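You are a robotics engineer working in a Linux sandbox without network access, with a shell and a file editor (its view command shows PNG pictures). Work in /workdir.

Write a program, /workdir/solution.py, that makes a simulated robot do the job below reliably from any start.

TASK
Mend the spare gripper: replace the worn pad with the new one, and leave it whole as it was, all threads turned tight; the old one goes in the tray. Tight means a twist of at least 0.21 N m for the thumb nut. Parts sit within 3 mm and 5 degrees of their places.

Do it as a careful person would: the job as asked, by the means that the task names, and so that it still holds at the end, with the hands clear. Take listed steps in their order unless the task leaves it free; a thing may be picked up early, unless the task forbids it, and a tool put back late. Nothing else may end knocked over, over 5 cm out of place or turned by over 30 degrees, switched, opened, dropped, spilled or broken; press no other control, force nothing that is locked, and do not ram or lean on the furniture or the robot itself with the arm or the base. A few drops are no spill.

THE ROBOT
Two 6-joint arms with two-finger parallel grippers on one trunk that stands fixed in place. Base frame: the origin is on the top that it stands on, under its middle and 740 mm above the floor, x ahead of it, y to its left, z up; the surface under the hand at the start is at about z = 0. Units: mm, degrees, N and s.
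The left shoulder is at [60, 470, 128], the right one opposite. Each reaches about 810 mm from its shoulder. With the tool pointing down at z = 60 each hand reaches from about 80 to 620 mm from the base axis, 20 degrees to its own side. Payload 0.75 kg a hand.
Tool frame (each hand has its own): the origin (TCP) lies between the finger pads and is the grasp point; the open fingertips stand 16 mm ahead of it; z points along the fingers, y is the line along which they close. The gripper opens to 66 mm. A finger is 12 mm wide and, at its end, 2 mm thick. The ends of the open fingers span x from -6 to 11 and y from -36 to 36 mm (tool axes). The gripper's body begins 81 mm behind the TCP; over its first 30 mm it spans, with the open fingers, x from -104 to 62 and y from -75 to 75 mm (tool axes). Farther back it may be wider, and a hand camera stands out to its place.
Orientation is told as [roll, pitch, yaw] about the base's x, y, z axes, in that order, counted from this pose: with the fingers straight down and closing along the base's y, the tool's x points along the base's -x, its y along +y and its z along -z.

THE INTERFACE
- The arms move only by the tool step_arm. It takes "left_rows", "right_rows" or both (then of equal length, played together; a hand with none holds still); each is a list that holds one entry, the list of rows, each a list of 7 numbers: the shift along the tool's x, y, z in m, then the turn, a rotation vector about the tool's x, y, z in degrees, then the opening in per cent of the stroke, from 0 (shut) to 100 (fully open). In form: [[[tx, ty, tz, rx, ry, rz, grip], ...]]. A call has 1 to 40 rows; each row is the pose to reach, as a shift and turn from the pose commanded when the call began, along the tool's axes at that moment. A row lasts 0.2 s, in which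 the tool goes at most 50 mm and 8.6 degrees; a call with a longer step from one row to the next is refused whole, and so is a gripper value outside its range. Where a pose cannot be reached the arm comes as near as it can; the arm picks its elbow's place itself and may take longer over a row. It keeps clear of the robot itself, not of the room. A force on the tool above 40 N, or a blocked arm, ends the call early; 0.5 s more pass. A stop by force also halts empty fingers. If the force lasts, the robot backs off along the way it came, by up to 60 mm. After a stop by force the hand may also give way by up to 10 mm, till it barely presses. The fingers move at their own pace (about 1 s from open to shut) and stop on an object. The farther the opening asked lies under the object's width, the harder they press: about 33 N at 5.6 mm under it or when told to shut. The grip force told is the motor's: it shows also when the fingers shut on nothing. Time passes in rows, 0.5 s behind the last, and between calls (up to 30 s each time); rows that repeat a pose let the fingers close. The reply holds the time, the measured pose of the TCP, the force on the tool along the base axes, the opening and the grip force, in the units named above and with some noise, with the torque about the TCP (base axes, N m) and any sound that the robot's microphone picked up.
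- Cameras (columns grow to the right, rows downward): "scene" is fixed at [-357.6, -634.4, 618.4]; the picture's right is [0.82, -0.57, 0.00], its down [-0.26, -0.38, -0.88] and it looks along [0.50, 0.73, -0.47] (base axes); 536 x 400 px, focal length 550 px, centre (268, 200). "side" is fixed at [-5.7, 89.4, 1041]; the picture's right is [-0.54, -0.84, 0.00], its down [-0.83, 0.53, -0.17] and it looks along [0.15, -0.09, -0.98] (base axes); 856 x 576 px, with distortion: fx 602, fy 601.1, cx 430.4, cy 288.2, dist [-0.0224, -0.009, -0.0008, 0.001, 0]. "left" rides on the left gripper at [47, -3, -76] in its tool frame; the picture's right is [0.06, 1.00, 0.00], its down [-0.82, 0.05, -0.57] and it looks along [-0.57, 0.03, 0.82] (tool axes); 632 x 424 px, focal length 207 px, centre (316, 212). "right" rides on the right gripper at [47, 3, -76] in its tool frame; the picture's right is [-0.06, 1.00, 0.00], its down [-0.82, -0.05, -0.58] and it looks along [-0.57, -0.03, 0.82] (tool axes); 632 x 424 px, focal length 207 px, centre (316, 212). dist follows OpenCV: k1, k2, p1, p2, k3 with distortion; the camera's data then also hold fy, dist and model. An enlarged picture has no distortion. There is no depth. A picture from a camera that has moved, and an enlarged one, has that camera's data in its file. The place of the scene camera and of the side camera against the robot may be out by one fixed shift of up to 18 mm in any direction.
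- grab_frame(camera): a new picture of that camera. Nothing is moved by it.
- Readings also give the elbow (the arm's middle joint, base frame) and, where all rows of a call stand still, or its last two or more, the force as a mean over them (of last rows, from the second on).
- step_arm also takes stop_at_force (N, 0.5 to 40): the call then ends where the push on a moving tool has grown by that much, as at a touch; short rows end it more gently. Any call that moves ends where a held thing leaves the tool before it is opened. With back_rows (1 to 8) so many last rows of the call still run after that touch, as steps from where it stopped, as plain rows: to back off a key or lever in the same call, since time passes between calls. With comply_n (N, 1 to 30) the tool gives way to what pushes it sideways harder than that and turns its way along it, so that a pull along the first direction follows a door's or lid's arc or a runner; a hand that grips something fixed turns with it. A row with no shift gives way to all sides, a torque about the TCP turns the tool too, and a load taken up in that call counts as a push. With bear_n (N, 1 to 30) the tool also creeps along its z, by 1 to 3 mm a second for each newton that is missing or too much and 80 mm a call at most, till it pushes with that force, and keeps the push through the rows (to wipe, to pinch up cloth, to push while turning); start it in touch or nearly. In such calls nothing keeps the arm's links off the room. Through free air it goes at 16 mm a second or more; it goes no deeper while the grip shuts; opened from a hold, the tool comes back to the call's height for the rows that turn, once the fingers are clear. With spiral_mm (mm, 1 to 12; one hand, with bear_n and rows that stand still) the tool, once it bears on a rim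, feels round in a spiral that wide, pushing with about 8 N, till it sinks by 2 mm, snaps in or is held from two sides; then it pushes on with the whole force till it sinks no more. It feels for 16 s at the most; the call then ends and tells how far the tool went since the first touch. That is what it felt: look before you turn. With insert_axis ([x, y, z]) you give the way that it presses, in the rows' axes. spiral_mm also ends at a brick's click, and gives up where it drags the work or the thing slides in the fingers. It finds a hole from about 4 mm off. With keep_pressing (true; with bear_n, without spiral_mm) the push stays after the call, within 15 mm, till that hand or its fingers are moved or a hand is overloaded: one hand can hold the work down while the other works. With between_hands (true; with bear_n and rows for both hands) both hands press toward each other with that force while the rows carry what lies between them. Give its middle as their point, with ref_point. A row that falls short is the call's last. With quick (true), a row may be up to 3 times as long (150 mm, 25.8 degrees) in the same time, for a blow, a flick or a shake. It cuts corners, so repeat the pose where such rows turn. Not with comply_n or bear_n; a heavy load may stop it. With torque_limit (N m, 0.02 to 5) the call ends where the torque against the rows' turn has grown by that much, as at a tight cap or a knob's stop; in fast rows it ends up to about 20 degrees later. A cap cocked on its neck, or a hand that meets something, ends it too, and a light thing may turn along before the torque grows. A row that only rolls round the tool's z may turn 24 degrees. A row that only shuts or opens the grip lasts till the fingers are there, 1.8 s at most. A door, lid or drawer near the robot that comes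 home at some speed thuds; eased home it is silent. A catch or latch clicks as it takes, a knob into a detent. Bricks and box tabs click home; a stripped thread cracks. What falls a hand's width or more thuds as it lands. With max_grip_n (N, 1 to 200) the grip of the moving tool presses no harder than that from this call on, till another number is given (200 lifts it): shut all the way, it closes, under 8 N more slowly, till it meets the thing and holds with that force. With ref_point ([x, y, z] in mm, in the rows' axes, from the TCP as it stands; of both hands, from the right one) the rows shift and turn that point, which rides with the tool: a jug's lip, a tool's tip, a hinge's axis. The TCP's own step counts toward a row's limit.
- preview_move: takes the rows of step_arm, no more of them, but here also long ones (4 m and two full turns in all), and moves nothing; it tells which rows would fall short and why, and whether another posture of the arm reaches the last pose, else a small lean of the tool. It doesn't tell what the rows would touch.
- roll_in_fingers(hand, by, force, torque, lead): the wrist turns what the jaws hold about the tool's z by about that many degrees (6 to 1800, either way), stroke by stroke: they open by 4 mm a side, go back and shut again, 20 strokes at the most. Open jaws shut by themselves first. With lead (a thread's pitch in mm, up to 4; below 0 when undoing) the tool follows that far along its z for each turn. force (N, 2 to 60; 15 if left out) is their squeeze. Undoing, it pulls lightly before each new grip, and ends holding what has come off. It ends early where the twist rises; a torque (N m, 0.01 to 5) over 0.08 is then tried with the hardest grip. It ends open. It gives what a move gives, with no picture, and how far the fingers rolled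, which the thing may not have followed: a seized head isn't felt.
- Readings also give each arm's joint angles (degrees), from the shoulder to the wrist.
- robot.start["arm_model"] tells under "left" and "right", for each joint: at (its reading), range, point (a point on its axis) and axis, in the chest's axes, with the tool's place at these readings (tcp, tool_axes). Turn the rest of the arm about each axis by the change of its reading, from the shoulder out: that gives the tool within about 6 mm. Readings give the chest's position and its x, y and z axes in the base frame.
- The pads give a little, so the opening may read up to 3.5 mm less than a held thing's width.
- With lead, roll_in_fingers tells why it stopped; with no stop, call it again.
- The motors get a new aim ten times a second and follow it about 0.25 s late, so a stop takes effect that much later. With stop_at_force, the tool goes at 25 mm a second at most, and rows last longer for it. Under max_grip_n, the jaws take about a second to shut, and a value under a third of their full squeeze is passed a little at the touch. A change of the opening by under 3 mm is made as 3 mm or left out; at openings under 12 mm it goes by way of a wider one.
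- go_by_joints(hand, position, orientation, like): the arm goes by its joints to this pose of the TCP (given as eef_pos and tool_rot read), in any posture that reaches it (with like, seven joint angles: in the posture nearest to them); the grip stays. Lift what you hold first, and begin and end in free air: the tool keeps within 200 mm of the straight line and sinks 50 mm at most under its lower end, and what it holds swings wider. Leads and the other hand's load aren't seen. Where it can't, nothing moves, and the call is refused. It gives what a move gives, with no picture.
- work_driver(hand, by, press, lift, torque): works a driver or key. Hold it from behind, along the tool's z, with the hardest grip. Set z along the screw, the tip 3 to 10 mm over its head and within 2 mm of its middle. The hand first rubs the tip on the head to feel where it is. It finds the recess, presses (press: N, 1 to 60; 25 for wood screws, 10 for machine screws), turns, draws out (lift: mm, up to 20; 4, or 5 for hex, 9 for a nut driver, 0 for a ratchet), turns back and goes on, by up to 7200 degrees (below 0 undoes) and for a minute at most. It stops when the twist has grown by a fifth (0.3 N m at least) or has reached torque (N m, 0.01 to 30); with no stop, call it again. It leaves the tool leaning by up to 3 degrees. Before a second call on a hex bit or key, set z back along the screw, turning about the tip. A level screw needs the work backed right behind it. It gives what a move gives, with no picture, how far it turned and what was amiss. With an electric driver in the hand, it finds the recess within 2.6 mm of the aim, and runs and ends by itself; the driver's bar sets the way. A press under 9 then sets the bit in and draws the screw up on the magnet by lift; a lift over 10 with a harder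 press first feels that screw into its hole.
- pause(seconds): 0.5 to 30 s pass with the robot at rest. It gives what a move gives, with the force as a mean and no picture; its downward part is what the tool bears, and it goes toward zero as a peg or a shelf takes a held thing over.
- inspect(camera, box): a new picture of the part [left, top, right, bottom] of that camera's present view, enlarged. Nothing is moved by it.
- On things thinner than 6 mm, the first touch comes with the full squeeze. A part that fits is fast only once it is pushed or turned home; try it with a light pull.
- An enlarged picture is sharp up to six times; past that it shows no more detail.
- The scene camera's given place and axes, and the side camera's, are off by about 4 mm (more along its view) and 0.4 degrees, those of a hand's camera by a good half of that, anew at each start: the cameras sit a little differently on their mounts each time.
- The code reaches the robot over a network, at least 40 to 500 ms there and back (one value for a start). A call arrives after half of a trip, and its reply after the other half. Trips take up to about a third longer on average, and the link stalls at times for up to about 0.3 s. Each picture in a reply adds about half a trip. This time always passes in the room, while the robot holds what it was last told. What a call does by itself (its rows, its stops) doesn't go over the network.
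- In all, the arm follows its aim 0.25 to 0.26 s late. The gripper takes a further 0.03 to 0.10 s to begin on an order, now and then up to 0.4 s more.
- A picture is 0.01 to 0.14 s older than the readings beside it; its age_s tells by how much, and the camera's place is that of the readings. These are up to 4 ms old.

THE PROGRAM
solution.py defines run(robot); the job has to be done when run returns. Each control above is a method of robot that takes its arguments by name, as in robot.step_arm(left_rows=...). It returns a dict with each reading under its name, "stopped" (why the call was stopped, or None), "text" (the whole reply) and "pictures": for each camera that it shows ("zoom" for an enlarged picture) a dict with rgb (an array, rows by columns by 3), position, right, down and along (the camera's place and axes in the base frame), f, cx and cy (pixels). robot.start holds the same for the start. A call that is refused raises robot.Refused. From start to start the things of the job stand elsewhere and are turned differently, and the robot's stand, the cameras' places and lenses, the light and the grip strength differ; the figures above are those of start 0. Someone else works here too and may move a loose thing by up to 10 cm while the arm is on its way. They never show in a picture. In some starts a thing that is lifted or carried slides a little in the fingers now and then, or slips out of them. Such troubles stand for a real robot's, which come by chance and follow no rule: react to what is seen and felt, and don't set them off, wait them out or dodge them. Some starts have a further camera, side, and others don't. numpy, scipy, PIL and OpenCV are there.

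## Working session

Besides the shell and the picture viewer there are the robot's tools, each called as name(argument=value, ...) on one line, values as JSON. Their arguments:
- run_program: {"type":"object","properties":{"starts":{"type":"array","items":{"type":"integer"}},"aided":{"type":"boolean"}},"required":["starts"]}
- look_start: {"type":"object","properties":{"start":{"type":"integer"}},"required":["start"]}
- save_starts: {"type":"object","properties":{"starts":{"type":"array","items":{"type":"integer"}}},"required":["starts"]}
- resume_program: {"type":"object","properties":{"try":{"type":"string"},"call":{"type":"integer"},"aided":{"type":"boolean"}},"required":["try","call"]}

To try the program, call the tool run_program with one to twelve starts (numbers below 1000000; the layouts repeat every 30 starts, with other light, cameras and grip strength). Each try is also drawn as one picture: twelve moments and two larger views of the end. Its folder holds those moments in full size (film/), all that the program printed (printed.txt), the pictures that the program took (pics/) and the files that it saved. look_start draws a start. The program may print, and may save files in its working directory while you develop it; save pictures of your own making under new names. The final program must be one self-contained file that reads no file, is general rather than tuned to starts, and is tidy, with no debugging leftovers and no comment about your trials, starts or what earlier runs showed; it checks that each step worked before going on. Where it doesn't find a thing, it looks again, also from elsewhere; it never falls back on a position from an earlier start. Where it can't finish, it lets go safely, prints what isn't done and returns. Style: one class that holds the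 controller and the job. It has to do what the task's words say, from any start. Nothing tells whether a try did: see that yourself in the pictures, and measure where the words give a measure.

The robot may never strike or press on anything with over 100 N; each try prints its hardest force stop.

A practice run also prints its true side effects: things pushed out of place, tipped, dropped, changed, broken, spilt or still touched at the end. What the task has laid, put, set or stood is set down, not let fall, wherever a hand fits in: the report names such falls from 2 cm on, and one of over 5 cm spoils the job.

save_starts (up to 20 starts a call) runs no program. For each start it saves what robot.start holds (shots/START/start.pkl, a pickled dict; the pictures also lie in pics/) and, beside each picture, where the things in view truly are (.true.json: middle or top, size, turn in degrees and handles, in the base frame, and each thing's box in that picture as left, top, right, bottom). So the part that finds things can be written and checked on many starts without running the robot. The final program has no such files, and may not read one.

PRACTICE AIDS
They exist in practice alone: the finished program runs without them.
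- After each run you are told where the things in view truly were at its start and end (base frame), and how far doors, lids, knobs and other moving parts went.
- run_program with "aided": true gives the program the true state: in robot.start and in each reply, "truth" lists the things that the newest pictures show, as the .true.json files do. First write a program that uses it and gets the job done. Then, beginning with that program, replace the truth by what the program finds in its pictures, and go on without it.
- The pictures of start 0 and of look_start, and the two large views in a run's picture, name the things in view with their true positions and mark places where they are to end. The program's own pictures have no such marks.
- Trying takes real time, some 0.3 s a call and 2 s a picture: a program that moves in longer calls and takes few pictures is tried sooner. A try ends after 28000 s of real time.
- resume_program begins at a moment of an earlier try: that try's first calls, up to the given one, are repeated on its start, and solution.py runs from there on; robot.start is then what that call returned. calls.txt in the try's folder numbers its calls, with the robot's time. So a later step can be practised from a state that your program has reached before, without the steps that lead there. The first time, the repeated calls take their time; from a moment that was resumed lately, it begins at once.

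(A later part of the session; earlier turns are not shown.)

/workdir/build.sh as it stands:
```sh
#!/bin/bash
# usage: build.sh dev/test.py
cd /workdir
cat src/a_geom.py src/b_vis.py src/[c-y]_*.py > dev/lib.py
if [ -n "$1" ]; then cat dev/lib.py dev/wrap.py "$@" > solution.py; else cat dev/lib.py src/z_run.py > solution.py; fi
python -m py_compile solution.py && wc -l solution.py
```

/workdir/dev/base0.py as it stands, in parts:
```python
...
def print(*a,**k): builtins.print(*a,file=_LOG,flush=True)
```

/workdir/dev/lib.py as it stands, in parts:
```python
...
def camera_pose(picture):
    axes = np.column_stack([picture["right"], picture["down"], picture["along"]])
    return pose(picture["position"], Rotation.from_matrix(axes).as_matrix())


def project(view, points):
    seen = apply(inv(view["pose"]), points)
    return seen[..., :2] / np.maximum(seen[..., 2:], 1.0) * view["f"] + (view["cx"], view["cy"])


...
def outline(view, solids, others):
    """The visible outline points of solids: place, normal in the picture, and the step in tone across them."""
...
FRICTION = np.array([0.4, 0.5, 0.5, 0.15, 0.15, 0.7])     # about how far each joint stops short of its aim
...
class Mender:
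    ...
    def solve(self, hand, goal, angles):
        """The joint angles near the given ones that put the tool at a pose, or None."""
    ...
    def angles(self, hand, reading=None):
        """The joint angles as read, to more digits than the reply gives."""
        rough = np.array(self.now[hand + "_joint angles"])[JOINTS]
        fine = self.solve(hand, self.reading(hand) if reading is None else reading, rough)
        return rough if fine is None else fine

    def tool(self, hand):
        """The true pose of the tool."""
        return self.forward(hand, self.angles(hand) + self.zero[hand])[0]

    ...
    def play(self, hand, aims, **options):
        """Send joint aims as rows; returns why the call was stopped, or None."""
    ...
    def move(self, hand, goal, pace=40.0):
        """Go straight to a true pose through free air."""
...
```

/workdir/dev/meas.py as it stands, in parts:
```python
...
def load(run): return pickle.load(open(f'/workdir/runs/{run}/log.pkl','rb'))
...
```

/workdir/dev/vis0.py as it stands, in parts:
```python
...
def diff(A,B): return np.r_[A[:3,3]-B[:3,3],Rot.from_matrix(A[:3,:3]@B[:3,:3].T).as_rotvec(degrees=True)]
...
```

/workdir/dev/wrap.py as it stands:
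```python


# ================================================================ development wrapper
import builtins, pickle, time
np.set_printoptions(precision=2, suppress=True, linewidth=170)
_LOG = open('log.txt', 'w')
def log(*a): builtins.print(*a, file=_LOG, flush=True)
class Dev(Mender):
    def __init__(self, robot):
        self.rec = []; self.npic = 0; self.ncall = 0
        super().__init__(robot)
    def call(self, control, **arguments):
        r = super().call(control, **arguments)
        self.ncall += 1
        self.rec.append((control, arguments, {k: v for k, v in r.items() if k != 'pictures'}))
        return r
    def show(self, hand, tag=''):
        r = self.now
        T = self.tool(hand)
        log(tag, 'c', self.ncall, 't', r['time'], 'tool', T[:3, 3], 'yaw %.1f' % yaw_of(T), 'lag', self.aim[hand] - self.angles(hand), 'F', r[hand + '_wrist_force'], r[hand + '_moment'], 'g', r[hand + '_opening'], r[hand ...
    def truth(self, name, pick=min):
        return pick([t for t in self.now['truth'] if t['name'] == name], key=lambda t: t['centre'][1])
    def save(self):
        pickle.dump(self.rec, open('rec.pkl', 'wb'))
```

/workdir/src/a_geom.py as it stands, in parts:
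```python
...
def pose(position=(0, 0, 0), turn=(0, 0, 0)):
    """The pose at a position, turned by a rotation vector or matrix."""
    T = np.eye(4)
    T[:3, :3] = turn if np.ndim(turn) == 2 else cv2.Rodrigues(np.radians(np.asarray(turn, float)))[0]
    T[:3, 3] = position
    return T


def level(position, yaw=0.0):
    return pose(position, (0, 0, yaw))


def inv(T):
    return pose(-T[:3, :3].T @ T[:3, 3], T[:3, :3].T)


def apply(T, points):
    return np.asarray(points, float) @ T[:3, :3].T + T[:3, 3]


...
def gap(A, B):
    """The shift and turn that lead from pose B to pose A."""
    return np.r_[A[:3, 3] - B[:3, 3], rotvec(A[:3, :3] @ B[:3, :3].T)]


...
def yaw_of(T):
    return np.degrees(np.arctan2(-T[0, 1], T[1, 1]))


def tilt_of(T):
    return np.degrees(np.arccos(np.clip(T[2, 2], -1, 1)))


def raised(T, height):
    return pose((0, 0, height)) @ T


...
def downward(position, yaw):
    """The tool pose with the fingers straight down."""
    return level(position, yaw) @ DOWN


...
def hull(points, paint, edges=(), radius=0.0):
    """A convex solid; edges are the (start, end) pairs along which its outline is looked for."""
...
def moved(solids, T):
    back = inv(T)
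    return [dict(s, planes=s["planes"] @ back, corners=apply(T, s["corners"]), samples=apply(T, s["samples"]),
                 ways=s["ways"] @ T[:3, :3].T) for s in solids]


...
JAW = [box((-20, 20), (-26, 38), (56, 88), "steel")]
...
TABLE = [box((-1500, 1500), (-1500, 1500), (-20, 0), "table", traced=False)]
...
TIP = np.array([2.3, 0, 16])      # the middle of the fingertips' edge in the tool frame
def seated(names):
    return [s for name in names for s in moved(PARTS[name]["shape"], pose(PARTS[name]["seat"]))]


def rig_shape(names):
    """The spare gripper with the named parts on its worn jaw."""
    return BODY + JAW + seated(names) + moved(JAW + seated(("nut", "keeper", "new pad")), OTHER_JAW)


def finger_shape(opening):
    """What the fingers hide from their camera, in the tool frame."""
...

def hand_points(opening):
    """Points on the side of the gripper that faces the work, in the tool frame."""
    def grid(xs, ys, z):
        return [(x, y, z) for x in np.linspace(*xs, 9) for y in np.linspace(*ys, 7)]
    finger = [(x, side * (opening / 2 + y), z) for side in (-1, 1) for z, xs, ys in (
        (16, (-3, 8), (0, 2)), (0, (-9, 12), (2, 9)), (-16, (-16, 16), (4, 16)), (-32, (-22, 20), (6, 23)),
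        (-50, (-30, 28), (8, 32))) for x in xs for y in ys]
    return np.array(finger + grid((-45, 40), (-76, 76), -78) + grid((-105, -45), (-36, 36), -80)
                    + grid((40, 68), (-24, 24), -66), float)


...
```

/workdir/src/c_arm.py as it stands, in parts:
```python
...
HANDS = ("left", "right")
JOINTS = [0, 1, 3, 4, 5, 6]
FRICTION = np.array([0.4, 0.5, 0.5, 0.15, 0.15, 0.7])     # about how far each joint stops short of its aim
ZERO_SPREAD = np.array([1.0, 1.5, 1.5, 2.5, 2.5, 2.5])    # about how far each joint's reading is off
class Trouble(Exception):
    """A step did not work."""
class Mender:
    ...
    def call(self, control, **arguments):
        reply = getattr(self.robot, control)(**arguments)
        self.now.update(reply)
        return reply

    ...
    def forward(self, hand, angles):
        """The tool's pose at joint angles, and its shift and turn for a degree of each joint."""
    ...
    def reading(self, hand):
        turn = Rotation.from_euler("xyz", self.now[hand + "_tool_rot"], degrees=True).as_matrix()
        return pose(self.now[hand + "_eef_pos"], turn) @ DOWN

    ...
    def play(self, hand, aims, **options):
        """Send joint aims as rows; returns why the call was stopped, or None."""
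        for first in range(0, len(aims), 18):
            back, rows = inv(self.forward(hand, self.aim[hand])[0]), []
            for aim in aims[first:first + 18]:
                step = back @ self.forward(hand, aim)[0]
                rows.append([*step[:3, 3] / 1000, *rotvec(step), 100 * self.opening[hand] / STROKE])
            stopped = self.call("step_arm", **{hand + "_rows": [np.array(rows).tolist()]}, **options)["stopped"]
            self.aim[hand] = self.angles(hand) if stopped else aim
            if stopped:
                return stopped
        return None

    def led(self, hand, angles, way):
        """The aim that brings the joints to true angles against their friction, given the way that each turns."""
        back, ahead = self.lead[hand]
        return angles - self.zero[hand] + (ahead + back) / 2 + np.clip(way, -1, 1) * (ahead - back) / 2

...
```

```bash
cd /workdir; head -45 runs/008_start1/log.txt; python - <<'E'
import pickle,numpy as np,cv2,sys
np.set_printoptions(precision=2,suppress=True,linewidth=160)
ims=[]
for run in ('008_start1','008_start10'):
    o=pickle.load(open(f'runs/{run}/out.pkl','rb'))
    q0,qg,q1,aim,q2,g=(np.array(x) for x in zip(*o))
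    print(run,'cart err rms by size',[g[k::3,:3].std(0) for k in range(3)],g[:,:3].mean(0))
    print('creep',(q2-q1)[8::9], (aim-q1)[8::9])
    row=[]
    for j in range(6):
        im=np.full((300,300,3),255,np.uint8); cv2.line(im,(0,150),(300,150),(200,200,200)); cv2.line(im,(150,0),(150,300),(200,200,200))
        for a,b in zip((qg-q0)[:,j],(aim-q1)[:,j]): cv2.circle(im,(int(150+np.arcsinh(a*3)*45),int(150-b*140)),2,(200,0,0),-1)
        for a,b in zip((qg-q0)[:,j],(qg-q1)[:,j]): cv2.circle(im,(int(150+np.arcsinh(a*3)*45),int(150-b*140)),2,(0,0,200),-1)
        cv2.rectangle(im,(0,0),(299,299),(0,0,0)); row.append(im)
    ims.append(np.hstack(row))
cv2.imwrite('/tmp/p.png',np.vstack(ims))
E
```

```text
0 dq [ -0.61  -0.94  11.53   0.36 -10.6    0.24] err [ 0.22 -0.34  0.02  0.07  0.02 -0.48] lag [-0.12 -0.31  0.52  0.15 -0.13 -0.31] [-1.84  0.48  2.3 ]
1 dq [ 0.01 -0.66  0.17  0.07  0.18 -0.69] err [-0.04 -0.35 -0.1   0.15 -0.16  0.15] lag [-0.02 -0.85  0.33  0.21 -0.02 -0.55] [0.08 0.54 2.95]
2 dq [-0.17  0.1  -0.5   0.15 -0.22  0.02] err [ 0.07 -0.28  0.13  0.16 -0.1  -0.03] lag [-0.33  0.1  -0.37  0.31 -0.25  0.08] [-1.17  0.16  1.29]
3 dq [ 1.77 -2.04  8.3   0.16 -6.51  1.67] err [-0.2  -0.37 -0.02  0.11 -0.01 -0.52] lag [ 0.2  -0.87  0.48  0.17 -0.16  0.18] [ 0.75 -0.63  2.6 ]
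4 dq [ 0.93 -1.22  2.06  0.11 -1.24  0.61] err [-0.18 -0.31 -0.15  0.11  0.06 -0.6 ] lag [ 0.22 -0.81  0.35  0.16 -0.1   0.1 ] [ 0.85 -0.21  2.82]
5 dq [-0.1  -0.52  0.23  0.11 -0.1  -0.52] err [-0.07 -0.42 -0.15  0.11  0.17  0.31] lag [-0.36 -0.92  0.35  0.23  0.05 -0.39] [-0.05 -0.22  3.54]
6 dq [ -2.11   4.57 -13.62   0.11   8.65  -1.74] err [ 0.15 -0.2  -0.05  0.13 -0.14  0.55] lag [-0.25  0.3  -0.55  0.15  0.01 -0.15] [-1.08  1.13  1.7 ]
7 dq [-0.69 -0.09 -0.47  0.13  0.17 -0.29] err [-0.05 -0.13  0.06  0.22 -0.27  0.34] lag [-0.45 -0.34 -0.44  0.31 -0.14 -0.36] [-0.02  0.66  0.61]
8 dq [-0.2   0.05  0.03  0.22 -0.42  0.19] err [ 0.13 -0.14  0.07  0.16 -0.19 -0.47] lag [-0.27  0.1   0.24  0.31 -0.34  0.23] [-1.16  1.01  0.59]
9 dq [ 1.67 -3.76 10.75  0.16 -7.24  1.07] err [-0.23 -0.48  0.03  0.31 -0.07 -0.47] lag [ 0.17 -0.98  0.53  0.35 -0.22  0.23] [ 0.28 -0.48  3.1 ]
10 dq [ 0.22 -0.98  0.82  0.31 -0.36 -0.02] err [-0.22 -0.34 -0.13  0.03  0.02 -0.03] lag [ 0.18 -0.84  0.37  0.18 -0.13 -0.11] [ 1.34 -0.51  2.96]
11 dq [-0.3  -0.22 -0.39  0.03  0.16 -0.11] err [ 0.16 -0.33  0.26  0.16 -0.19  0.33] lag [-0.24 -0.83 -0.24  0.18 -0.06 -0.06] [-1.74  0.21  0.9 ]
12 dq [-0.3   0.32 -6.37  0.16  5.8  -0.13] err [ 0.14 -0.34  0.16  0.17 -0.3   0.43] lag [-0.17  0.16 -0.34  0.23 -0.15  0.24] [-1.34  0.8   1.5 ]
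13 dq [-0.98 -0.61 -0.64  0.17  0.77 -0.69] err [ 0.1  -0.43  0.08  0.24 -0.21  0.39] lag [-0.3  -0.93 -0.42  0.32 -0.06 -0.31] [-1.36  0.67  2.56]
14 dq [-0.06 -0.02 -0.53  0.24 -0.    0.24] err [ 0.04  0.07  0.23 -0.05 -0.21 -0.46] lag [-0.14 -0.02 -0.27  0.1  -0.21  0.24] [-0.05  0.04 -1.65]
15 dq [ 2.04  3.41  2.68 -0.05 -6.    1.54] err [-0.19 -0.18 -0.07  0.19  0.13 -0.51] lag [ 0.21  0.32  0.43  0.17 -0.02  0.19] [ 0.46 -0.62  1.7 ]
16 dq [-0.68  1.37 -2.52  0.19  1.03 -1.  ] err [ 0.09 -0.42  0.3   0.28 -0.53  0.36] lag [-0.31  0.08 -0.2   0.36 -0.38 -0.34] [-1.23  1.04  1.53]
17 dq [ 0.3  -0.63  0.4   0.28 -0.42  0.57] err [-0.27 -0.59  0.06  0.26 -0.12 -0.5 ] lag [ 0.13 -1.09  0.56  0.41 -0.27  0.2 ] [ 0.75 -0.77  4.01]
18 dq [ 0.41 -4.8   0.62  0.2   3.84  0.19] err [-0.07 -0.31  0.01  0.11 -0.1  -0.17] lag [ 0.27 -0.81  0.17  0.17  0.05  0.13] [ 0.02 -0.15  2.1 ]
19 dq [-0.76 -0.81  1.18  0.11 -0.77 -0.86] err [ 0.09 -0.39 -0.11  0.09 -0.03  0.49] lag [-0.31 -0.89  0.39  0.17 -0.18 -0.21] [-0.8   0.52  3.25]
20 dq [ 0.05 -0.77 -0.1   0.09  0.34  0.44] err [-0.01 -0.29  0.02  0.2  -0.08 -0.42] lag [ 0.07 -0.79 -0.19  0.25  0.07  0.28] [-0.65  0.16  1.86]
21 dq [-0.3   1.77  3.02  0.2  -5.14 -0.71] err [ 0.06 -0.23  0.    0.16 -0.03  0.73] lag [-0.25  0.27  0.5   0.24 -0.18  0.03] [-0.86  0.39  1.6 ]
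22 dq [-0.33  1.19 -2.43  0.16  0.98  0.35] err [ 0.1  -0.53  0.45  0.41 -0.61 -0.54] lag [-0.3  -0.03 -0.05  0.48 -0.46  0.16] [-1.93  0.97  1.43]
23 dq [ 0.51 -0.86  0.71  0.41 -0.54 -0.14] err [-0.33 -0.62  0.24  0.14 -0.24  0.25] lag [ 0.07 -1.12  0.74  0.29 -0.39 -0.26] [ 1.27 -1.55  3.16]
24 dq [-2.88 -2.23 -2.64  0.14  4.25 -2.3 ] err [ 0.23 -0.46  0.1   0.17 -0.25  0.52] lag [-0.17 -0.96 -0.4   0.22 -0.1  -0.18] [-1.86  1.12  2.7 ]
25 dq [ 0.65 -1.48  0.74  0.17  0.13  0.95] err [-0.29 -0.34 -0.06  0.18 -0.08 -0.5 ] lag [ 0.11 -0.84  0.44  0.26 -0.01  0.2 ] [ 1.16 -0.73  2.64]
26 dq [-0.06  0.16 -0.77  0.18  0.14 -0.27] err [-0.07 -0.1  -0.15  0.16  0.01  0.33] lag [-0.26  0.4  -0.65  0.31  0.16 -0.37] [0.13 0.38 1.52]
27 dq [ 1.5  -0.36  6.79  0.11 -6.6   1.9 ] err [-0.11 -0.34  0.18  0.21 -0.19 -0.34] lag [ 0.28 -0.33  0.68  0.24 -0.34  0.36] [-0.13 -0.38  1.4 ]
28 dq [ 0.71 -0.48 -0.08  0.21  0.22  0.48] err [-0.27 -0.46 -0.08  0.18 -0.18 -0.5 ] lag [ 0.13 -0.96 -0.24  0.3  -0.05  0.2 ] [ 1.36 -0.15  3.52]
29 dq [-0.6  -0.52 -0.48  0.18  0.29 -0.82] err [-0.02 -0.42 -0.04  0.36 -0.15  0.23] lag [-0.42 -0.92 -0.54  0.47  0.   -0.47] [-0.8   0.81  3.06]
30 dq [ 0.47  2.89 -9.33  0.36  5.84  0.72] err [-0.36 -0.4   0.24  0.34 -0.45 -0.57] lag [ 0.03  0.1  -0.26  0.46 -0.3   0.13] [ 1.33 -0.56  1.6 ]
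31 dq [ 0.06 -0.53 -0.36  0.34  0.29 -0.15] err [ 0.02 -0.55  0.2   0.26 -0.3   0.41] lag [ 0.14 -1.05 -0.3   0.41 -0.15 -0.12] [-1.12  0.14  2.93]
32 dq [-0.07 -0.68  0.76  0.26 -0.74  0.32] err [-0.08 -0.24 -0.25  0.23  0.27 -0.59] lag [-0.38 -0.74  0.25  0.38  0.12  0.11] [-0.37 -0.24  3.01]
33 dq [ 0.2  -2.38  8.82  0.23 -6.65 -0.31] err [-0.27 -0.56  0.24  0.21 -0.24  0.2 ] lag [-0.09 -1.06  0.74  0.29 -0.39 -0.3 ] [ 0.68 -1.07  2.7 ]
34 dq [-0.49 -1.42  0.71  0.21  0.14 -0.02] err [ 0.01 -0.7   0.38  0.19 -0.62  0.09] lag [-0.39 -1.2   0.88  0.29 -0.55  0.03] [-0.67  0.33  2.79]
35 dq [ 0.18 -1.07  0.71  0.19 -0.56  0.25] err [-0.08 -0.44  0.02  0.16 -0.06 -0.51] lag [ 0.29 -0.94  0.52  0.3  -0.21  0.19] [-0.09 -0.24  2.92]
36 dq [ 0.94 -0.64 -4.62  0.16  4.78  0.51] err [-0.3  -0.34  0.08  0.37 -0.23 -0.62] lag [ 0.1  -0.84 -0.42  0.43 -0.08  0.08] [ 0.7  -0.34  1.9 ]
37 dq [-0.38 -0.36 -0.05  0.37 -0.08 -0.69] err [ 0.08 -0.33 -0.05  0.28  0.07  0.26] lag [-0.32 -0.83 -0.25  0.43 -0.01 -0.44] [-1.56  0.26  2.51]
38 dq [-0.14 -0.44 -0.31  0.28  0.45  0.05] err [ 0.06 -0.41  0.13  0.29 -0.24  0.05] lag [-0.23 -0.91 -0.37  0.44 -0.09  0.23] [-1.32  0.52  2.14]
39 dq [-2.98  3.88  0.66  0.29 -5.06 -2.99] err [ 0.02 -0.24  0.01  0.25  0.03  0.59] lag [-0.38  0.26  0.14  0.34 -0.12 -0.11] [-1.04  0.24  1.7 ]
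40 dq [-0.1   0.63 -1.26  0.25  0.43  0.47] err [-0.01 -0.34  0.28  0.26 -0.37 -0.54] lag [-0.22  0.16 -0.22  0.41 -0.22  0.16] [-0.79  0.31  1.  ]
41 dq [ 0.23 -0.57  0.82  0.26 -0.68 -0.3 ] err [-0.27 -0.54  0.4   0.18 -0.34  0.31] lag [ 0.13 -1.04  0.9   0.33 -0.49 -0.39] [ 0.67 -1.49  1.85]
42 dq [ 1.81 -4.78  0.25  0.18  4.05  2.38] err [-0.19 -0.55  0.13  0.26 -0.24 -0.2 ] lag [ 0.21 -1.05 -0.14  0.3  -0.09  0.5 ] [ 0.17 -0.52  3.1 ]
43 dq [ 0.03 -1.65  1.38  0.26 -0.38  0.02] err [ 0.   -0.65  0.26  0.21 -0.18 -0.01] lag [ 0.06 -1.15  0.76  0.36 -0.33  0.05] [-1.25 -0.69  3.07]
44 dq [ 0.08 -0.26 -0.24  0.21 -0.07  0.07] err [-0.07 -0.13 -0.11  0.23  0.03 -0.18] lag [ 0.16 -0.63 -0.61  0.38 -0.05  0.17] [-0.21  0.3   1.45]
008_start1 cart err rms by size [array([1.12, 0.63, 0.57]), array([1.01, 0.58, 1.17]), array([0.92, 0.68, 1.44])] [-0.33 -0.08  1.92]
creep [[-0.02  0.02  0.01 -0.   -0.03 -0.02]
 [ 0.04 -0.35  0.4   0.06 -0.36  0.04]
 [-0.04  0.02 -0.11  0.05 -0.   -0.04]
 [ 0.03 -0.09  0.11  0.   -0.03  0.03]
 [ 0.06 -0.04 -0.16  0.01 -0.02 -0.04]
 [ 0.05 -0.08  0.12  0.   -0.05  0.05]
 [ 0.03 -0.1  -0.08  0.02 -0.04 -0.07]
 [ 0.01 -0.07 -0.12 -0.04  0.05  0.11]
 [ 0.02 -0.07 -0.15 -0.03  0.08  0.02]
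 [-0.03 -0.09  0.12  0.   -0.03  0.07]] [[-0.27  0.1   0.24  0.31 -0.34  0.23]
 [ 0.13 -1.09  0.56  0.41 -0.27  0.2 ]
 [-0.26  0.4  -0.65  0.31  0.16 -0.37]
 [ 0.29 -0.94  0.52  0.3  -0.21  0.19]
 [ 0.16 -0.63 -0.61  0.38 -0.05  0.17]
 [ 0.37 -0.77  0.82  0.29 -0.37  0.34]
 [ 0.17 -0.73 -0.25  0.4  -0.28 -0.34]
 [-0.2  -0.75 -0.39  0.22 -0.01 -0.21]
 [-0.25 -0.77 -0.34  0.28 -0.13  0.34]
 [-0.47 -1.03  0.69  0.36 -0.15 -0.03]]
008_start10 cart err rms by size [array([0.65, 0.56, 1.14]), array([0.53, 0.61, 1.26]), array([0.96, 0.55, 1.1 ])] [0.33 0.5  1.26]
creep [[-0.03 -0.07  0.14  0.   -0.07  0.07]
 [ 0.01 -0.09 -0.02  0.04  0.02  0.01]
 [-0.04  0.03 -0.12  0.04 -0.    0.06]
 [ 0.05 -0.28  0.13 -0.05 -0.29  0.06]
 [-0.03  0.1  -0.2   0.    0.1   0.07]
 [ 0.02 -0.   -0.17  0.04  0.08  0.02]
 [ 0.01 -0.02 -0.07  0.04 -0.    0.01]
 [-0.03 -0.03 -0.03  0.    0.06  0.07]
 [-0.05 -0.06 -0.03  0.07 -0.09 -0.05]
 [-0.05 -0.07  0.1  -0.   -0.03 -0.05]] [[-0.49  0.07  0.07  0.47 -0.03  0.23]
 [ 0.   -0.61 -0.32  0.42 -0.11 -0.11]
 [-0.34  0.46 -0.54  0.49 -0.16 -0.49]
 [ 0.06 -0.63 -0.19  0.45 -0.03  0.12]
 [-0.49  0.6  -0.76  0.44  0.1   0.31]
 [ 0.15 -0.12 -0.32  0.44 -0.28  0.11]
 [-0.03 -0.03 -0.31  0.42 -0.16 -0.31]
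 [-0.45 -0.69  0.16  0.24  0.03  0.27]
 [-0.65  0.04 -0.7   0.49  0.09 -0.47]
 [-0.52 -0.65  0.38  0.54 -0.04 -0.68]]
```

View /tmp/p.png

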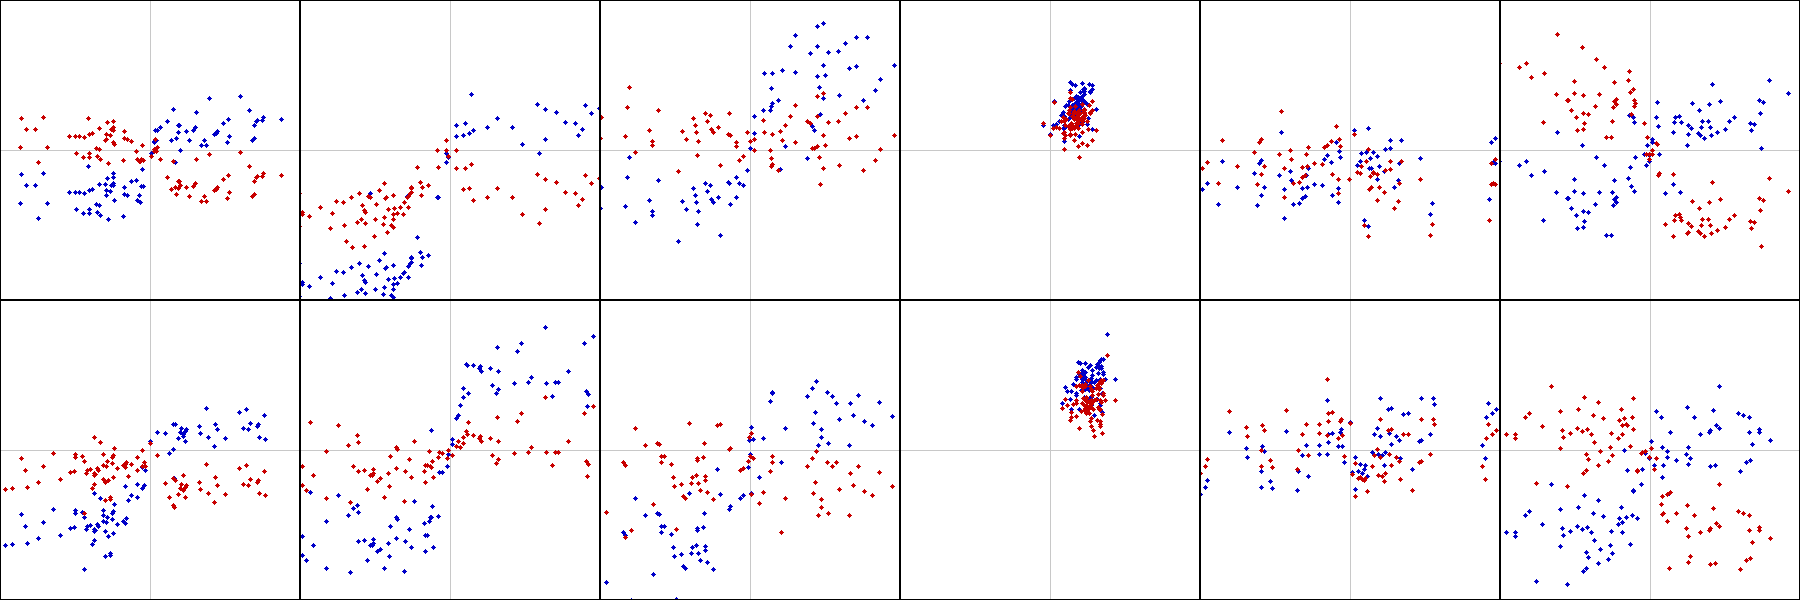

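```bash
cd /workdir && cat > dev/t2.py <<'E'
def run(robot):
    m = Dev(robot); h = 'right'
    N = np.array(m.truth('thumb nut')['centre'])
    m.move('left', downward((250, 400, 280), -30))
    m.move(h, downward((N[0], N[1], 260), 90))
    rng = np.random.default_rng(0); out = []
    P = np.array([N[0], N[1], 190.])
    m.move(h, downward(P, 90))
    alt = lambda a, rep: [x * (-1) ** i for i, x in enumerate(a) for _ in range(rep)]
    pats = {'a': alt(np.linspace(3, 0.5, 12), 1), 'b': alt(np.linspace(2.2, 0.6, 8), 2), 'c': alt(np.linspace(5, 0.5, 14), 1), 'd': alt([2.0] * 12, 1), 'e': [0] * 10}
    for name, pat in pats.items():
        L = []
        for k in range(16):
            goal = downward(P + rng.normal(size=3) * 2, 90); q0 = m.angles(h)
            qg = m.solve(h, goal, q0)
            m.play(h, [qg + a * FRICTION for a in pat] + [qg])
            q1 = m.angles(h)
            L.append(np.r_[qg - q1, gap(goal, m.tool(h))[:3]])
        L = np.array(L); log(name, 'mean', L.mean(0), 'sd', L.std(0))
    m.save()
E
./build.sh dev/t2.py
```

```text
549 solution.py
```

run_program(starts=[1,10], aided=true)

```text
start 1: the program crashed; ended at 131 s after 39 calls; force stops 0; side effects: none; picture: runs/009_start1/film.png
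truly, at the start (base frame, mm): finger pad middle [270.0, 24.0, 88.0], turned 90.0 degrees; pad keeper middle [270.0, 62.0, 93.0], turned 90.0 degrees; new pad middle [155.0, 40.0, 26.0], turned -143.0 degrees; pad keeper middle [270.0, -122.0, 93.0], turned -90.0 degrees; thumb nut middle [270.0, 68.0, 107.0], turned -90.0 degrees; thumb nut middle [270.0, -128.0, 107.0], turned -90.0 degrees; worn pad middle [270.0, -84.0, 88.0], turned -90.0 degrees; scrap tray top [287.0, -290.0, 4.0], turned -88.0 degrees; tray middle [287.0, -290.0, 15.0], turned -88.0 degrees; leaflet middle [551.0, -60.0, 133.0], turned -95.0 degrees
truly, at the end (base frame, mm): finger pad middle [270.0, 24.0, 88.0], turned 90.0 degrees; pad keeper middle [270.0, 62.0, 93.0], turned 90.0 degrees; new pad middle [155.0, 40.0, 26.0], turned -143.0 degrees; pad keeper middle [270.0, -122.0, 93.0], turned -90.0 degrees; thumb nut middle [270.0, 68.0, 107.0], turned -90.0 degrees; thumb nut middle [270.0, -128.0, 107.0], turned -90.0 degrees; worn pad middle [270.0, -84.0, 88.0], turned -90.0 degrees; scrap tray top [287.0, -290.0, 4.0], turned -88.0 degrees; tray middle [287.0, -290.0, 15.0], turned -88.0 degrees; leaflet middle [551.0, -60.0, 133.0], turned -95.0 degrees; work gloves middle [602.0, 409.0, 13.0], turned -102.0 degrees
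Traceback (most recent call last):
  File "solution.py", line 545, in run
    m.play(h, [qg + a * FRICTION for a in pat] + [qg])
    ~~~~~~^^^^^^^^^^^^^^^^^^^^^^^^^^^^^^^^^^^^^^^^^^^^
  File "solution.py", line 486, in play
    stopped = self.call("step_arm", **{hand + "_rows": [np.array(rows).tolist()]}, **options)["stopped"]
              ~~~~~~~~~^^^^^^^^^^^^^^^^^^^^^^^^^^^^^^^^^^^^^^^^^^^^^^^^^^^^^^^^^^^^^^^^^^^^^^
  File "solution.py", line 518, in call
    r = super().call(control, **arguments)
  File "solution.py", line 409, in call
    reply = getattr(self.robot, control)(**arguments)
Refused: row 2 steps farther than a row can; nothing moved

start 10: the program crashed; ended at 126 s after 39 calls; force stops 0; side effects: none; picture: runs/009_start10/film.png
truly, at the start (base frame, mm): finger pad middle [220.0, 74.0, 88.0], turned 90.0 degrees; pad keeper middle [220.0, 112.0, 93.0], turned 90.0 degrees; new pad middle [124.0, 178.0, 26.0], turned -94.0 degrees; pad keeper middle [220.0, -72.0, 93.0], turned -90.0 degrees; thumb nut middle [220.0, 118.0, 107.0], turned -90.0 degrees; thumb nut middle [220.0, -78.0, 107.0], turned -90.0 degrees; worn pad middle [220.0, -34.0, 88.0], turned -90.0 degrees; scrap tray top [122.0, -177.0, 4.0], turned -56.0 degrees; leaflet middle [453.0, -9.0, 133.0], turned -92.0 degrees; tray middle [122.0, -177.0, 15.0], turned -56.0 degrees
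truly, at the end (base frame, mm): finger pad middle [220.0, 74.0, 88.0], turned 90.0 degrees; pad keeper middle [220.0, 112.0, 93.0], turned 90.0 degrees; new pad middle [124.0, 178.0, 26.0], turned -94.0 degrees; pad keeper middle [220.0, -72.0, 93.0], turned -90.0 degrees; thumb nut middle [220.0, 118.0, 107.0], turned -90.0 degrees; thumb nut middle [220.0, -78.0, 107.0], turned -90.0 degrees; worn pad middle [220.0, -34.0, 88.0], turned -90.0 degrees; scrap tray top [122.0, -177.0, 4.0], turned -56.0 degrees; tray middle [122.0, -177.0, 15.0], turned -56.0 degrees; leaflet middle [453.0, -9.0, 133.0], turned -92.0 degrees; work gloves middle [552.0, 459.0, 13.0], turned -102.0 degrees
Traceback (most recent call last):
  File "solution.py", line 545, in run
    m.play(h, [qg + a * FRICTION for a in pat] + [qg])
    ~~~~~~^^^^^^^^^^^^^^^^^^^^^^^^^^^^^^^^^^^^^^^^^^^^
  File "solution.py", line 486, in play
    stopped = self.call("step_arm", **{hand + "_rows": [np.array(rows).tolist()]}, **options)["stopped"]
              ~~~~~~~~~^^^^^^^^^^^^^^^^^^^^^^^^^^^^^^^^^^^^^^^^^^^^^^^^^^^^^^^^^^^^^^^^^^^^^^
  File "solution.py", line 518, in call
    r = super().call(control, **arguments)
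  File "solution.py", line 409, in call
    reply = getattr(self.robot, control)(**arguments)
Refused: row 2 steps farther than a row can; nothing moved
```

```bash
cd /workdir; cat runs/009*/log.txt
```

```text
a mean [-0.05 -0.3  -0.07  0.32 -0.13 -0.04 -0.43  0.74  2.49] sd [0.04 0.09 0.1  0.07 0.12 0.09 0.49 0.55 0.64]
b mean [-0.07 -0.25 -0.04  0.29 -0.07  0.04 -0.39  0.4   1.92] sd [0.05 0.07 0.11 0.07 0.09 0.11 0.36 0.49 0.62]
a mean [-0.22 -0.04 -0.25  0.42  0.19 -0.21  0.25  0.13  1.61] sd [0.07 0.12 0.22 0.06 0.14 0.08 0.61 1.   1.13]
b mean [-0.19  0.04 -0.35  0.46  0.21 -0.16  0.04  0.69  1.56] sd [0.07 0.17 0.21 0.08 0.11 0.09 0.75 0.78 1.  ]
```

```bash
cd /workdir && python - <<'E'
s=open('src/c_arm.py').read()
s=s.replace("FRICTION = np.array([0.4, 0.5, 0.5, 0.15, 0.15, 0.7])     #","FRICTION = np.array([0.3, 0.5, 0.45, 0.1, 0.12, 0.35])    #")
i=s.index("    def led(")
s=s[:i]+'''    def follow(self, hand, path, **options):
        """Run through true joint angles, aiming beyond them by what each joint's friction takes."""
        back, ahead = self.lead[hand]
        ways = np.clip(np.diff(path, axis=0) * (len(path) - 1) / 0.05, -1, 1)
        aims = list(path[1:] - self.zero[hand] + (ahead + back) / 2 + ways * (ahead - back) / 2)
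        return self.play(hand, aims + aims[-1:], **options), ways[-1]

    def run_free(self, hand, path):
        """Follow a path through free air, and learn from where the joints come to rest."""
        stopped, way = self.follow(hand, path)
        if stopped:
            raise Trouble(f"the {hand} arm was stopped: {stopped}")
        short = np.clip(path[-1] - self.zero[hand] - self.angles(hand), -0.5, 0.5)
        self.lead[hand] += short * abs(way) * (0.4 + 0.2 * np.array([-way, way]))

    def way_to(self, hand, goal, pace):
        path = self.path(hand, self.angles(hand) + self.zero[hand], goal, pace)
        if path is None:
            raise Trouble(f"the {hand} hand cannot reach {goal[:3, 3].round()}")
        return path

    def move(self, hand, goal, pace=40.0):
        self.run_free(hand, self.way_to(hand, goal, pace))

    def settle(self, hand, goal, point=TIP, side=0.3, height=1.0, lean=0.7):
        """Bring a point of the tool exactly to its goal; the wrist, which sticks least, does the fine part."""
        for _ in range(12):
            angles = self.angles(hand) + self.zero[hand]
            T, J = self.forward(hand, angles)
            J[:3] += np.radians(np.cross(J[3:].T, T[:3, :3] @ point)).T
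            miss = gap(goal @ pose(point), T @ pose(point))
            if np.hypot(*miss[:2]) < side and abs(miss[2]) < height and np.abs(miss[3:]).max() < lean:
                return
            step = np.r_[0, 0, 0, np.linalg.solve(J[[0, 1, 5], 3:], miss[[0, 1, 5]])]
            rest = miss - J @ step
            if abs(rest[2]) > height or np.abs(rest[3:]).max() > 0.9 * lean:
                step = np.linalg.solve(J, miss)
                step[:3] *= abs(step[:3]) > 0.08
                step[3:] = np.linalg.solve(J[[0, 1, 5], 3:], (miss - J[:, :3] @ step[:3])[[0, 1, 5]])
            self.run_free(hand, angles + np.outer([0, 1], step))

    def set_fingers(self, hand, opening, **options):
        self.opening[hand] = opening
        self.play(hand, [self.aim[hand]] * 2, **options)
        return self.now[hand + "_opening"]
'''
s=s.replace('''            self.aim[hand] = self.angles(hand) if stopped else aim
            if stopped:
                return stopped
        return None
''','''            self.aim[hand] = aim
            if stopped:
                self.take_up(hand)
                return stopped
        return None

    def take_up(self, hand):
        """Go on from where the robot's own routine or stop has left the arm."""
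        self.aim[hand] = self.angles(hand)
        self.lead[hand] -= self.lead[hand].mean(axis=0)
''')
open('src/c_arm.py','w').write(s)
s=open('src/a_geom.py').read()
s=s.replace('''def hand_points(''','''def fingertip_shape(opening):
    """The exact ends of the fingers, in the tool frame."""
    corners = np.array([(7.5, 0, 16), (-2.55, 0, 16.1), (7.5, 1.62, 16), (-2.55, 1.62, 16.1),
                        (10.5, 9.2, 0), (-8, 1.5, 0), (10.5, 1.5, 0), (-8, 9.2, 0)]) + (0, opening / 2, 0)
    return [hull(tip, "finger", tip[[[0, 1], [2, 4], [1, 5]]]) for tip in (corners, corners * (1, -1, 1))]


def hand_points(''')
open('src/a_geom.py','w').write(s)
E
cat > src/d_see.py <<'E'

    # ------------------------------------------------------------ looking

    def hand_view(self, hand, picture):
        angles = self.angles(hand, camera_pose(picture) @ inv(self.given_mount[hand]))
        tool = self.forward(hand, angles + self.zero[hand])[0]
        mask = finger_shape(self.now[hand + "_opening"])
        return dict(picture, pose=tool @ self.mount[hand], tool=tool, angles=angles, mask=moved(mask, tool))

    def look(self, hand):
        return self.hand_view(hand, self.call("grab_frame", camera=hand)["pictures"][hand])

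    def zoom(self, hand, solids, margin=8.0):
        """An enlarged view of solids, with a margin in mm around them."""
        view = self.hand_view(hand, dict(self.robot.start["pictures"][hand], **self.lens(hand)))
        corners = np.vstack([s["corners"] for s in solids])
        pixels, size = project(view, corners), np.array(view["rgb"].shape[1::-1])
        depth = max(apply(inv(view["pose"]), corners)[:, 2].mean(), 50)
        half = size / 2 * np.clip(((np.ptp(pixels, axis=0) + 2 * margin * view["f"] / depth) / size).max(), 1 / 6, 1)
        middle = np.clip((pixels.min(axis=0) + pixels.max(axis=0)) / 2, half, size - half)
        box = [int(round(edge)) for edge in (*(middle - half), *(middle + half))]
        return self.hand_view(hand, self.call("inspect", camera=hand, box=box)["pictures"]["zoom"])

    def lens(self, hand):
        T = self.reading(hand) @ self.given_mount[hand]
        return {"position": T[:3, 3], "right": T[:3, 0], "down": T[:3, 1], "along": T[:3, 2]}

    def gauge_camera(self, hand):
        """Find where the camera really sits on the hand, from the open fingertips."""
        tips = fingertip_shape(self.now[hand + "_opening"])
        view = dict(self.zoom(hand, moved(tips, self.tool(hand))), mask=[])
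        tool, share = fit([view], tips, view["tool"], TABLE, (3, 3, 3, 0.01, 0.01, 0.01), TIP, 4)
        if share > 0.8:
            self.mount[hand] = inv(tool) @ view["pose"]
        return share > 0.8

    def sight_rig(self, hand, rough=False):
        """The spare gripper's pose as this hand sees it now."""
        shape, view = rig_shape(self.on_rig), self.look(hand)
        spread = (15, 15, 15, 3, 3, 3) if rough else (4, 4, 4, 1, 1, 1)
        rig, share = fit([view], shape, self.rig, TABLE, spread, (0, 30, 90), 25 if rough else 5)
        close = self.zoom(hand, moved(JAW + seated(("nut", "new pad")), rig), 15)
        rig, share = fit([view, close], shape, rig, TABLE, (2, 2, 2, 0.7, 0.7, 0.7), (0, 30, 90), 2)
        self.sightings.append((hand, close["angles"], inv(close["tool"]) @ rig))
        return rig, share

    def gauge_joints(self):
        """Find by how much the joints' readings are off, from all sightings of the spare gripper."""
        def unpack(x):
            return dict(zip(HANDS, x[:12].reshape(2, 6))), level((*x[12:14], 0), x[14])

        def misses(x):
            zero, rig = unpack(x)
            jaw = pose((0, 30, 90))
            seen = [gap(self.forward(hand, angles + zero[hand])[0] @ T @ jaw, rig @ jaw) / (1, 1, 1, 0.25, 0.25, 0.25)
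                    for hand, angles, T in self.sightings]
            return np.concatenate([*seen, x[:6] / ZERO_SPREAD, x[6:12] / ZERO_SPREAD, (x[12:14] - self.rig_guess) / 8])

        first = np.r_[self.zero["left"], self.zero["right"], self.rig[:2, 3], yaw_of(self.rig)]
        self.zero, self.rig = unpack(least_squares(misses, first, loss="soft_l1", f_scale=2.0).x)
E
cat >> dev/wrap.py <<'E'


_fit = fit
NF = [0]
def fit(views, solids, guess, others, spread, centre, reach):
    T, share = _fit(views, solids, guess, others, spread, centre, reach)
    NF[0] += 1
    ims = []
    for v in views:
        im = np.ascontiguousarray(np.clip((v['rgb'][:, :, ::-1] / 255.) ** 0.75 * 280, 0, 255).astype(np.uint8))
        for TT, col in ((guess, (0, 0, 255)), (T, (0, 255, 0))):
            P, n, st = outline(v, moved(solids, TT), others)
            for u in project(v, P) if len(P) else []: cv2.circle(im, (int((u[0] - .5) * 8), int((u[1] - .5) * 8)), 4, col, -1, cv2.LINE_AA, 3)
        cv2.putText(im, '%d %.2f' % (NF[0], share), (4, 16), 0, .5, (0, 255, 255))
        ims.append(cv2.resize(im, (632, 424)) if im.shape[:2] != (424, 632) else im)
    cv2.imwrite('fit%03d.jpg' % NF[0], np.hstack(ims), [1, 88])
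    c = pose(centre)
    log('  fit', NF[0], 'share %.2f' % share, 'moved', gap(T @ c, guess @ c), 'at', T[:3, 3], 'yaw %.1f tilt %.1f' % (yaw_of(T), tilt_of(T)))
    return T, share
E
cat > dev/t3.py <<'E'
def prelude(m):
    h = 'right'
    N = np.array(m.truth('thumb nut')['centre'])
    m.move('left', downward((300, 450, 300), 0))
    m.move(h, downward((260, -330, 280), 90))
    log(m.gauge_camera(h), m.mount[h][:3, 3], m.given_mount[h][:3, 3])
    m.rig = level((N[0], N[1], 0)); m.rig_guess = N[:2]
    for k, (p, yaw) in enumerate((((0, -10, 240), 90), ((-30, 40, 200), 50), ((0, -10, 170), 90))):
        m.move(h, m.rig @ downward(p, yaw))
        rig, share = m.sight_rig(h, rough=k == 0)
        m.gauge_joints(); log('zero', m.zero[h], m.rig[:3, 3], yaw_of(m.rig))
    return h
def tr(m, h, tag=''):
    r = m.call('grab_frame', camera=h)
    for n in ('thumb nut', 'pad keeper'):
        t = m.truth(n); log('   truth', tag, n, t['centre'], t['yaw'], t['tilt'])
def run(robot):
    m = Dev(robot); h = prelude(m)
    m.opening[h] = 44
    g = m.rig @ downward((0, 0.8, 122), 90)
    m.move(h, raised(g, 20)); m.show(h)
    rig, share = m.sight_rig(h)
    g = rig @ downward((0, 0.8, 122.5), 90)
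    m.settle(h, raised(g, 14)); m.show(h, 'hover')
    m.move(h, g, 4); m.show(h, 'down'); m.settle(h, g); m.show(h, 'settled'); log(gap(g, m.tool(h)))
    m.sight_rig(h)
    for k in range(8):
        r = m.call('roll_in_fingers', hand=h, by=-90 if k == 0 else -360, force=25, torque=1.0, lead=-1.25)
        m.take_up(h); m.show(h, 'roll'); log({k: r.get(k) for k in ('fingers rolled', 'strokes', 'stopped')}, r['text'].split('chest axes')[1][60:400])
        tr(m, h)
        if m.now[h + '_finger_force'] > 3: break
    m.save()
E
./build.sh dev/t3.py
```

```text
684 solution.py
```

run_program(starts=[1], aided=true)

```text
start 1: the program ran to its end; ended at 300 s after 50 calls; force stops 0; side effects: none; picture: runs/010_start1/film.png
truly, at the start (base frame, mm): finger pad middle [270.0, 24.0, 88.0], turned 90.0 degrees; pad keeper middle [270.0, 62.0, 93.0], turned 90.0 degrees; new pad middle [155.0, 40.0, 26.0], turned -143.0 degrees; pad keeper middle [270.0, -122.0, 93.0], turned -90.0 degrees; thumb nut middle [270.0, 68.0, 107.0], turned -90.0 degrees; thumb nut middle [270.0, -128.0, 107.0], turned -90.0 degrees; worn pad middle [270.0, -84.0, 88.0], turned -90.0 degrees; scrap tray top [287.0, -290.0, 4.0], turned -88.0 degrees; tray middle [287.0, -290.0, 15.0], turned -88.0 degrees; leaflet middle [551.0, -60.0, 133.0], turned -95.0 degrees
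truly, at the end (base frame, mm): finger pad middle [270.0, 24.0, 88.0], turned 90.0 degrees; pad keeper middle [270.0, 62.0, 93.0], turned 90.0 degrees; new pad middle [155.0, 40.0, 26.0], turned -143.0 degrees; pad keeper middle [270.0, -122.0, 93.0], turned -89.0 degrees; thumb nut middle [270.0, 68.0, 107.0], turned -90.0 degrees; thumb nut middle [267.0, -135.0, 111.0], turned -30.0 degrees; worn pad middle [270.0, -84.0, 88.0], turned -90.0 degrees; scrap tray top [287.0, -290.0, 4.0], turned -88.0 degrees; tray middle [287.0, -290.0, 15.0], turned -88.0 degrees; leaflet middle [551.0, -60.0, 133.0], turned -95.0 degrees; work gloves middle [602.0, 409.0, 13.0], turned -102.0 degrees
```

```bash
cd /workdir; cat runs/010*/log.txt
```

```text
  fit 1 share 1.00 moved [-0.43  3.58 -1.15 -0.   -0.    0.  ] at [ 260.6  -326.84  278.98] yaw 89.9 tilt 179.6
True [ 50.39   3.2  -77.35] [ 46.82   3.63 -76.18]
  fit 2 share 0.88 moved [ 2.13  3.11 -1.03 -0.35 -0.14 -1.  ] at [ 271.83 -125.43   -0.85] yaw -1.0 tilt 0.4
  fit 3 share 0.89 moved [-0.36 -0.53  0.16  0.25 -0.09 -0.09] at [ 271.56 -125.58   -0.82] yaw -1.1 tilt 0.2
zero [-0.11 -0.18  0.08  0.24  0.14 -0.01] [ 269.99 -126.09    0.  ] -1.1785417088104915
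  fit 4 share 0.92 moved [-0.81 -1.22  0.5   0.07 -0.57 -0.05] at [ 270.05 -127.21    0.47] yaw -1.2 tilt 0.6
  fit 5 share 0.87 moved [ 0.16 -0.02 -0.02 -0.04 -0.13  0.09] at [ 270.47 -127.29    0.46] yaw -1.1 tilt 0.7
zero [-0.2   0.04 -0.19  0.51  0.34 -0.8 ] [ 269.14 -125.92    0.  ] -0.4464594640746863
  fit 6 share 0.90 moved [ 0.66  1.11  0.3  -0.1   0.22 -0.02] at [ 269.45 -124.95    0.35] yaw -0.5 tilt 0.2
  fit 7 share 0.89 moved [-0.07 -0.39 -0.03  0.18  0.05 -0.05] at [ 269.28 -125.06    0.23] yaw -0.5 tilt 0.3
zero [-0.16 -0.06 -0.02  0.38  0.23 -1.04] [ 269.56 -126.      0.  ] -0.17747299601952252
 c 16 t 24.4 tool [ 271.45 -126.9   142.95] yaw 89.9 lag [ 0.25  0.54  0.27  0.46 -0.02  0.33] F [0.6, 0.4, 0.0] [-0.03, -0.03, 0.04] g 43.9 0.0 None
  fit 8 share 0.91 moved [ 0.29  0.63 -0.14 -0.07  0.03 -0.06] at [ 269.77 -125.5    -0.1 ] yaw -0.2 tilt 0.1
  fit 9 share 0.89 moved [ 0.05 -0.18 -0.01  0.12  0.11  0.03] at [ 269.66 -125.49   -0.18] yaw -0.2 tilt 0.1
hover c 30 t 39.8 tool [ 268.77 -124.29  136.48] yaw 89.7 lag [ 0.05 -0.19 -0.04  0.12 -0.19 -0.17] F [-0.6, -1.4, -0.2] [0.03, 0.0, -0.02] g 43.9 0.0 None
down c 31 t 42.0 tool [ 269.79 -125.08  121.16] yaw 89.6 lag [ 0.1   0.33  0.29  0.14 -0.04 -0.06] F [0.6, 0.8, 1.1] [-0.01, 0.0, 0.0] g 43.9 0.1 None
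settled c 32 t 43.1 tool [ 270.09 -124.98  122.07] yaw 89.9 lag [ 0.03 -0.23 -0.5   0.27 -0.16 -0.26] F [-0.6, -1.3, -1.1] [0.0, 0.05, -0.06] g 43.9 0.1 None
[-0.12  0.19  0.26  0.08 -0.05 -0.08]
  fit 10 share 0.90 moved [ 0.74  0.31  0.01 -0.04  0.09 -0.04] at [ 270.14 -125.77    0.03] yaw -0.2 tilt 0.1
  fit 11 share 0.86 moved [ 0.05 -0.07 -0.11  0.08  0.06  0.01] at [ 270.1  -125.72   -0.12] yaw -0.2 tilt 0.2
roll c 35 t 52.5 tool [ 266.69 -126.99  123.36] yaw -179.9 lag [0. 0. 0. 0. 0. 0.] F [0.1, -0.4, -0.3] [-0.02, 0.06, 0.03] g 45.1 0.1 None
{'fingers rolled': -90.0, 'strokes': 2, 'stopped': None} s rolled: -90.0
strokes: 2
   truth  thumb nut [270.0, -128.0, 107.0] 0.0 0
   truth  pad keeper [270.0, -122.0, 93.0] -90.0 0
roll c 37 t 88.5 tool [ 269.   -126.78  120.66] yaw 178.3 lag [0. 0. 0. 0. 0. 0.] F [1.6, 0.1, 0.5] [-0.01, 0.03, -0.04] g 45.1 0.1 None
{'fingers rolled': -360.0, 'strokes': 3, 'stopped': None} s rolled: -360.0
strokes: 3
   truth  thumb nut [270.0, -128.0, 109.0] -1.0 0
   truth  pad keeper [270.0, -122.0, 93.0] -90.0 0
roll c 39 t 123.4 tool [ 269.1  -127.77  118.87] yaw 176.6 lag [0. 0. 0. 0. 0. 0.] F [-0.8, -0.4, -1.1] [0.03, -0.01, 0.0] g 45.1 0.0 None
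{'fingers rolled': -360.0, 'strokes': 3, 'stopped': None} s rolled: -360.0
strokes: 3
   truth  thumb nut [270.0, -128.0, 110.0] -3.0 0
   truth  pad keeper [270.0, -122.0, 93.0] -90.0 0
roll c 41 t 158.2 tool [ 268.9  -127.86  116.98] yaw 174.9 lag [0. 0. 0. 0. 0. 0.] F [-0.3, -0.7, -0.6] [0.01, -0.04, 0.02] g 45.1 0.0 None
{'fingers rolled': -360.0, 'strokes': 3, 'stopped': None} s rolled: -360.0
strokes: 3
   truth  thumb nut [270.0, -128.0, 111.0] -4.0 0
   truth  pad keeper [270.0, -122.0, 93.0] -90.0 0
roll c 43 t 192.6 tool [ 268.8  -127.86  117.49] yaw 173.7 lag [0. 0. 0. 0. 0. 0.] F [-1.4, -0.5, -0.4] [0.0, -0.01, -0.02] g 45.1 0.0 None
{'fingers rolled': -360.0, 'strokes': 3, 'stopped': None} s rolled: -360.0
strokes: 3
   truth  thumb nut [270.0, -128.0, 112.0] -5.0 0
   truth  pad keeper [270.0, -122.0, 93.0] -90.0 0
roll c 45 t 227.8 tool [ 269.4  -127.55  116.29] yaw 172.7 lag [0. 0. 0. 0. 0. 0.] F [-0.8, -1.7, 0.1] [0.0, -0.03, 0.02] g 45.6 0.0 None
{'fingers rolled': -360.0, 'strokes': 3, 'stopped': None} s rolled: -360.0
strokes: 3
   truth  thumb nut [270.0, -128.0, 114.0] -7.0 0
   truth  pad keeper [270.0, -122.0, 93.0] -90.0 0
roll c 47 t 263.1 tool [ 268.29 -127.65  118.9 ] yaw 171.4 lag [0. 0. 0. 0. 0. 0.] F [0.4, -0.5, -0.3] [0.03, 0.0, 0.0] g 43.2 0.1 None
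{'fingers rolled': -360.0, 'strokes': 3, 'stopped': None} s rolled: -360.0
strokes: 3
   truth  thumb nut [270.0, -128.0, 115.0] -2.0 0
   truth  pad keeper [270.0, -122.0, 93.0] -90.0 0
roll c 49 t 299.7 tool [ 269.57 -137.52  120.1 ] yaw 170.5 lag [0. 0. 0. 0. 0. 0.] F [-0.8, -0.4, -0.1] [0.02, -0.03, -0.01] g 44.6 0.0 None
{'fingers rolled': -360.0, 'strokes': 3, 'stopped': None} s rolled: -360.0
strokes: 3
   truth  thumb nut [267.0, -135.0, 111.0] -30.0 49
   truth  pad keeper [270.0, -122.0, 93.0] -89.0 0
```

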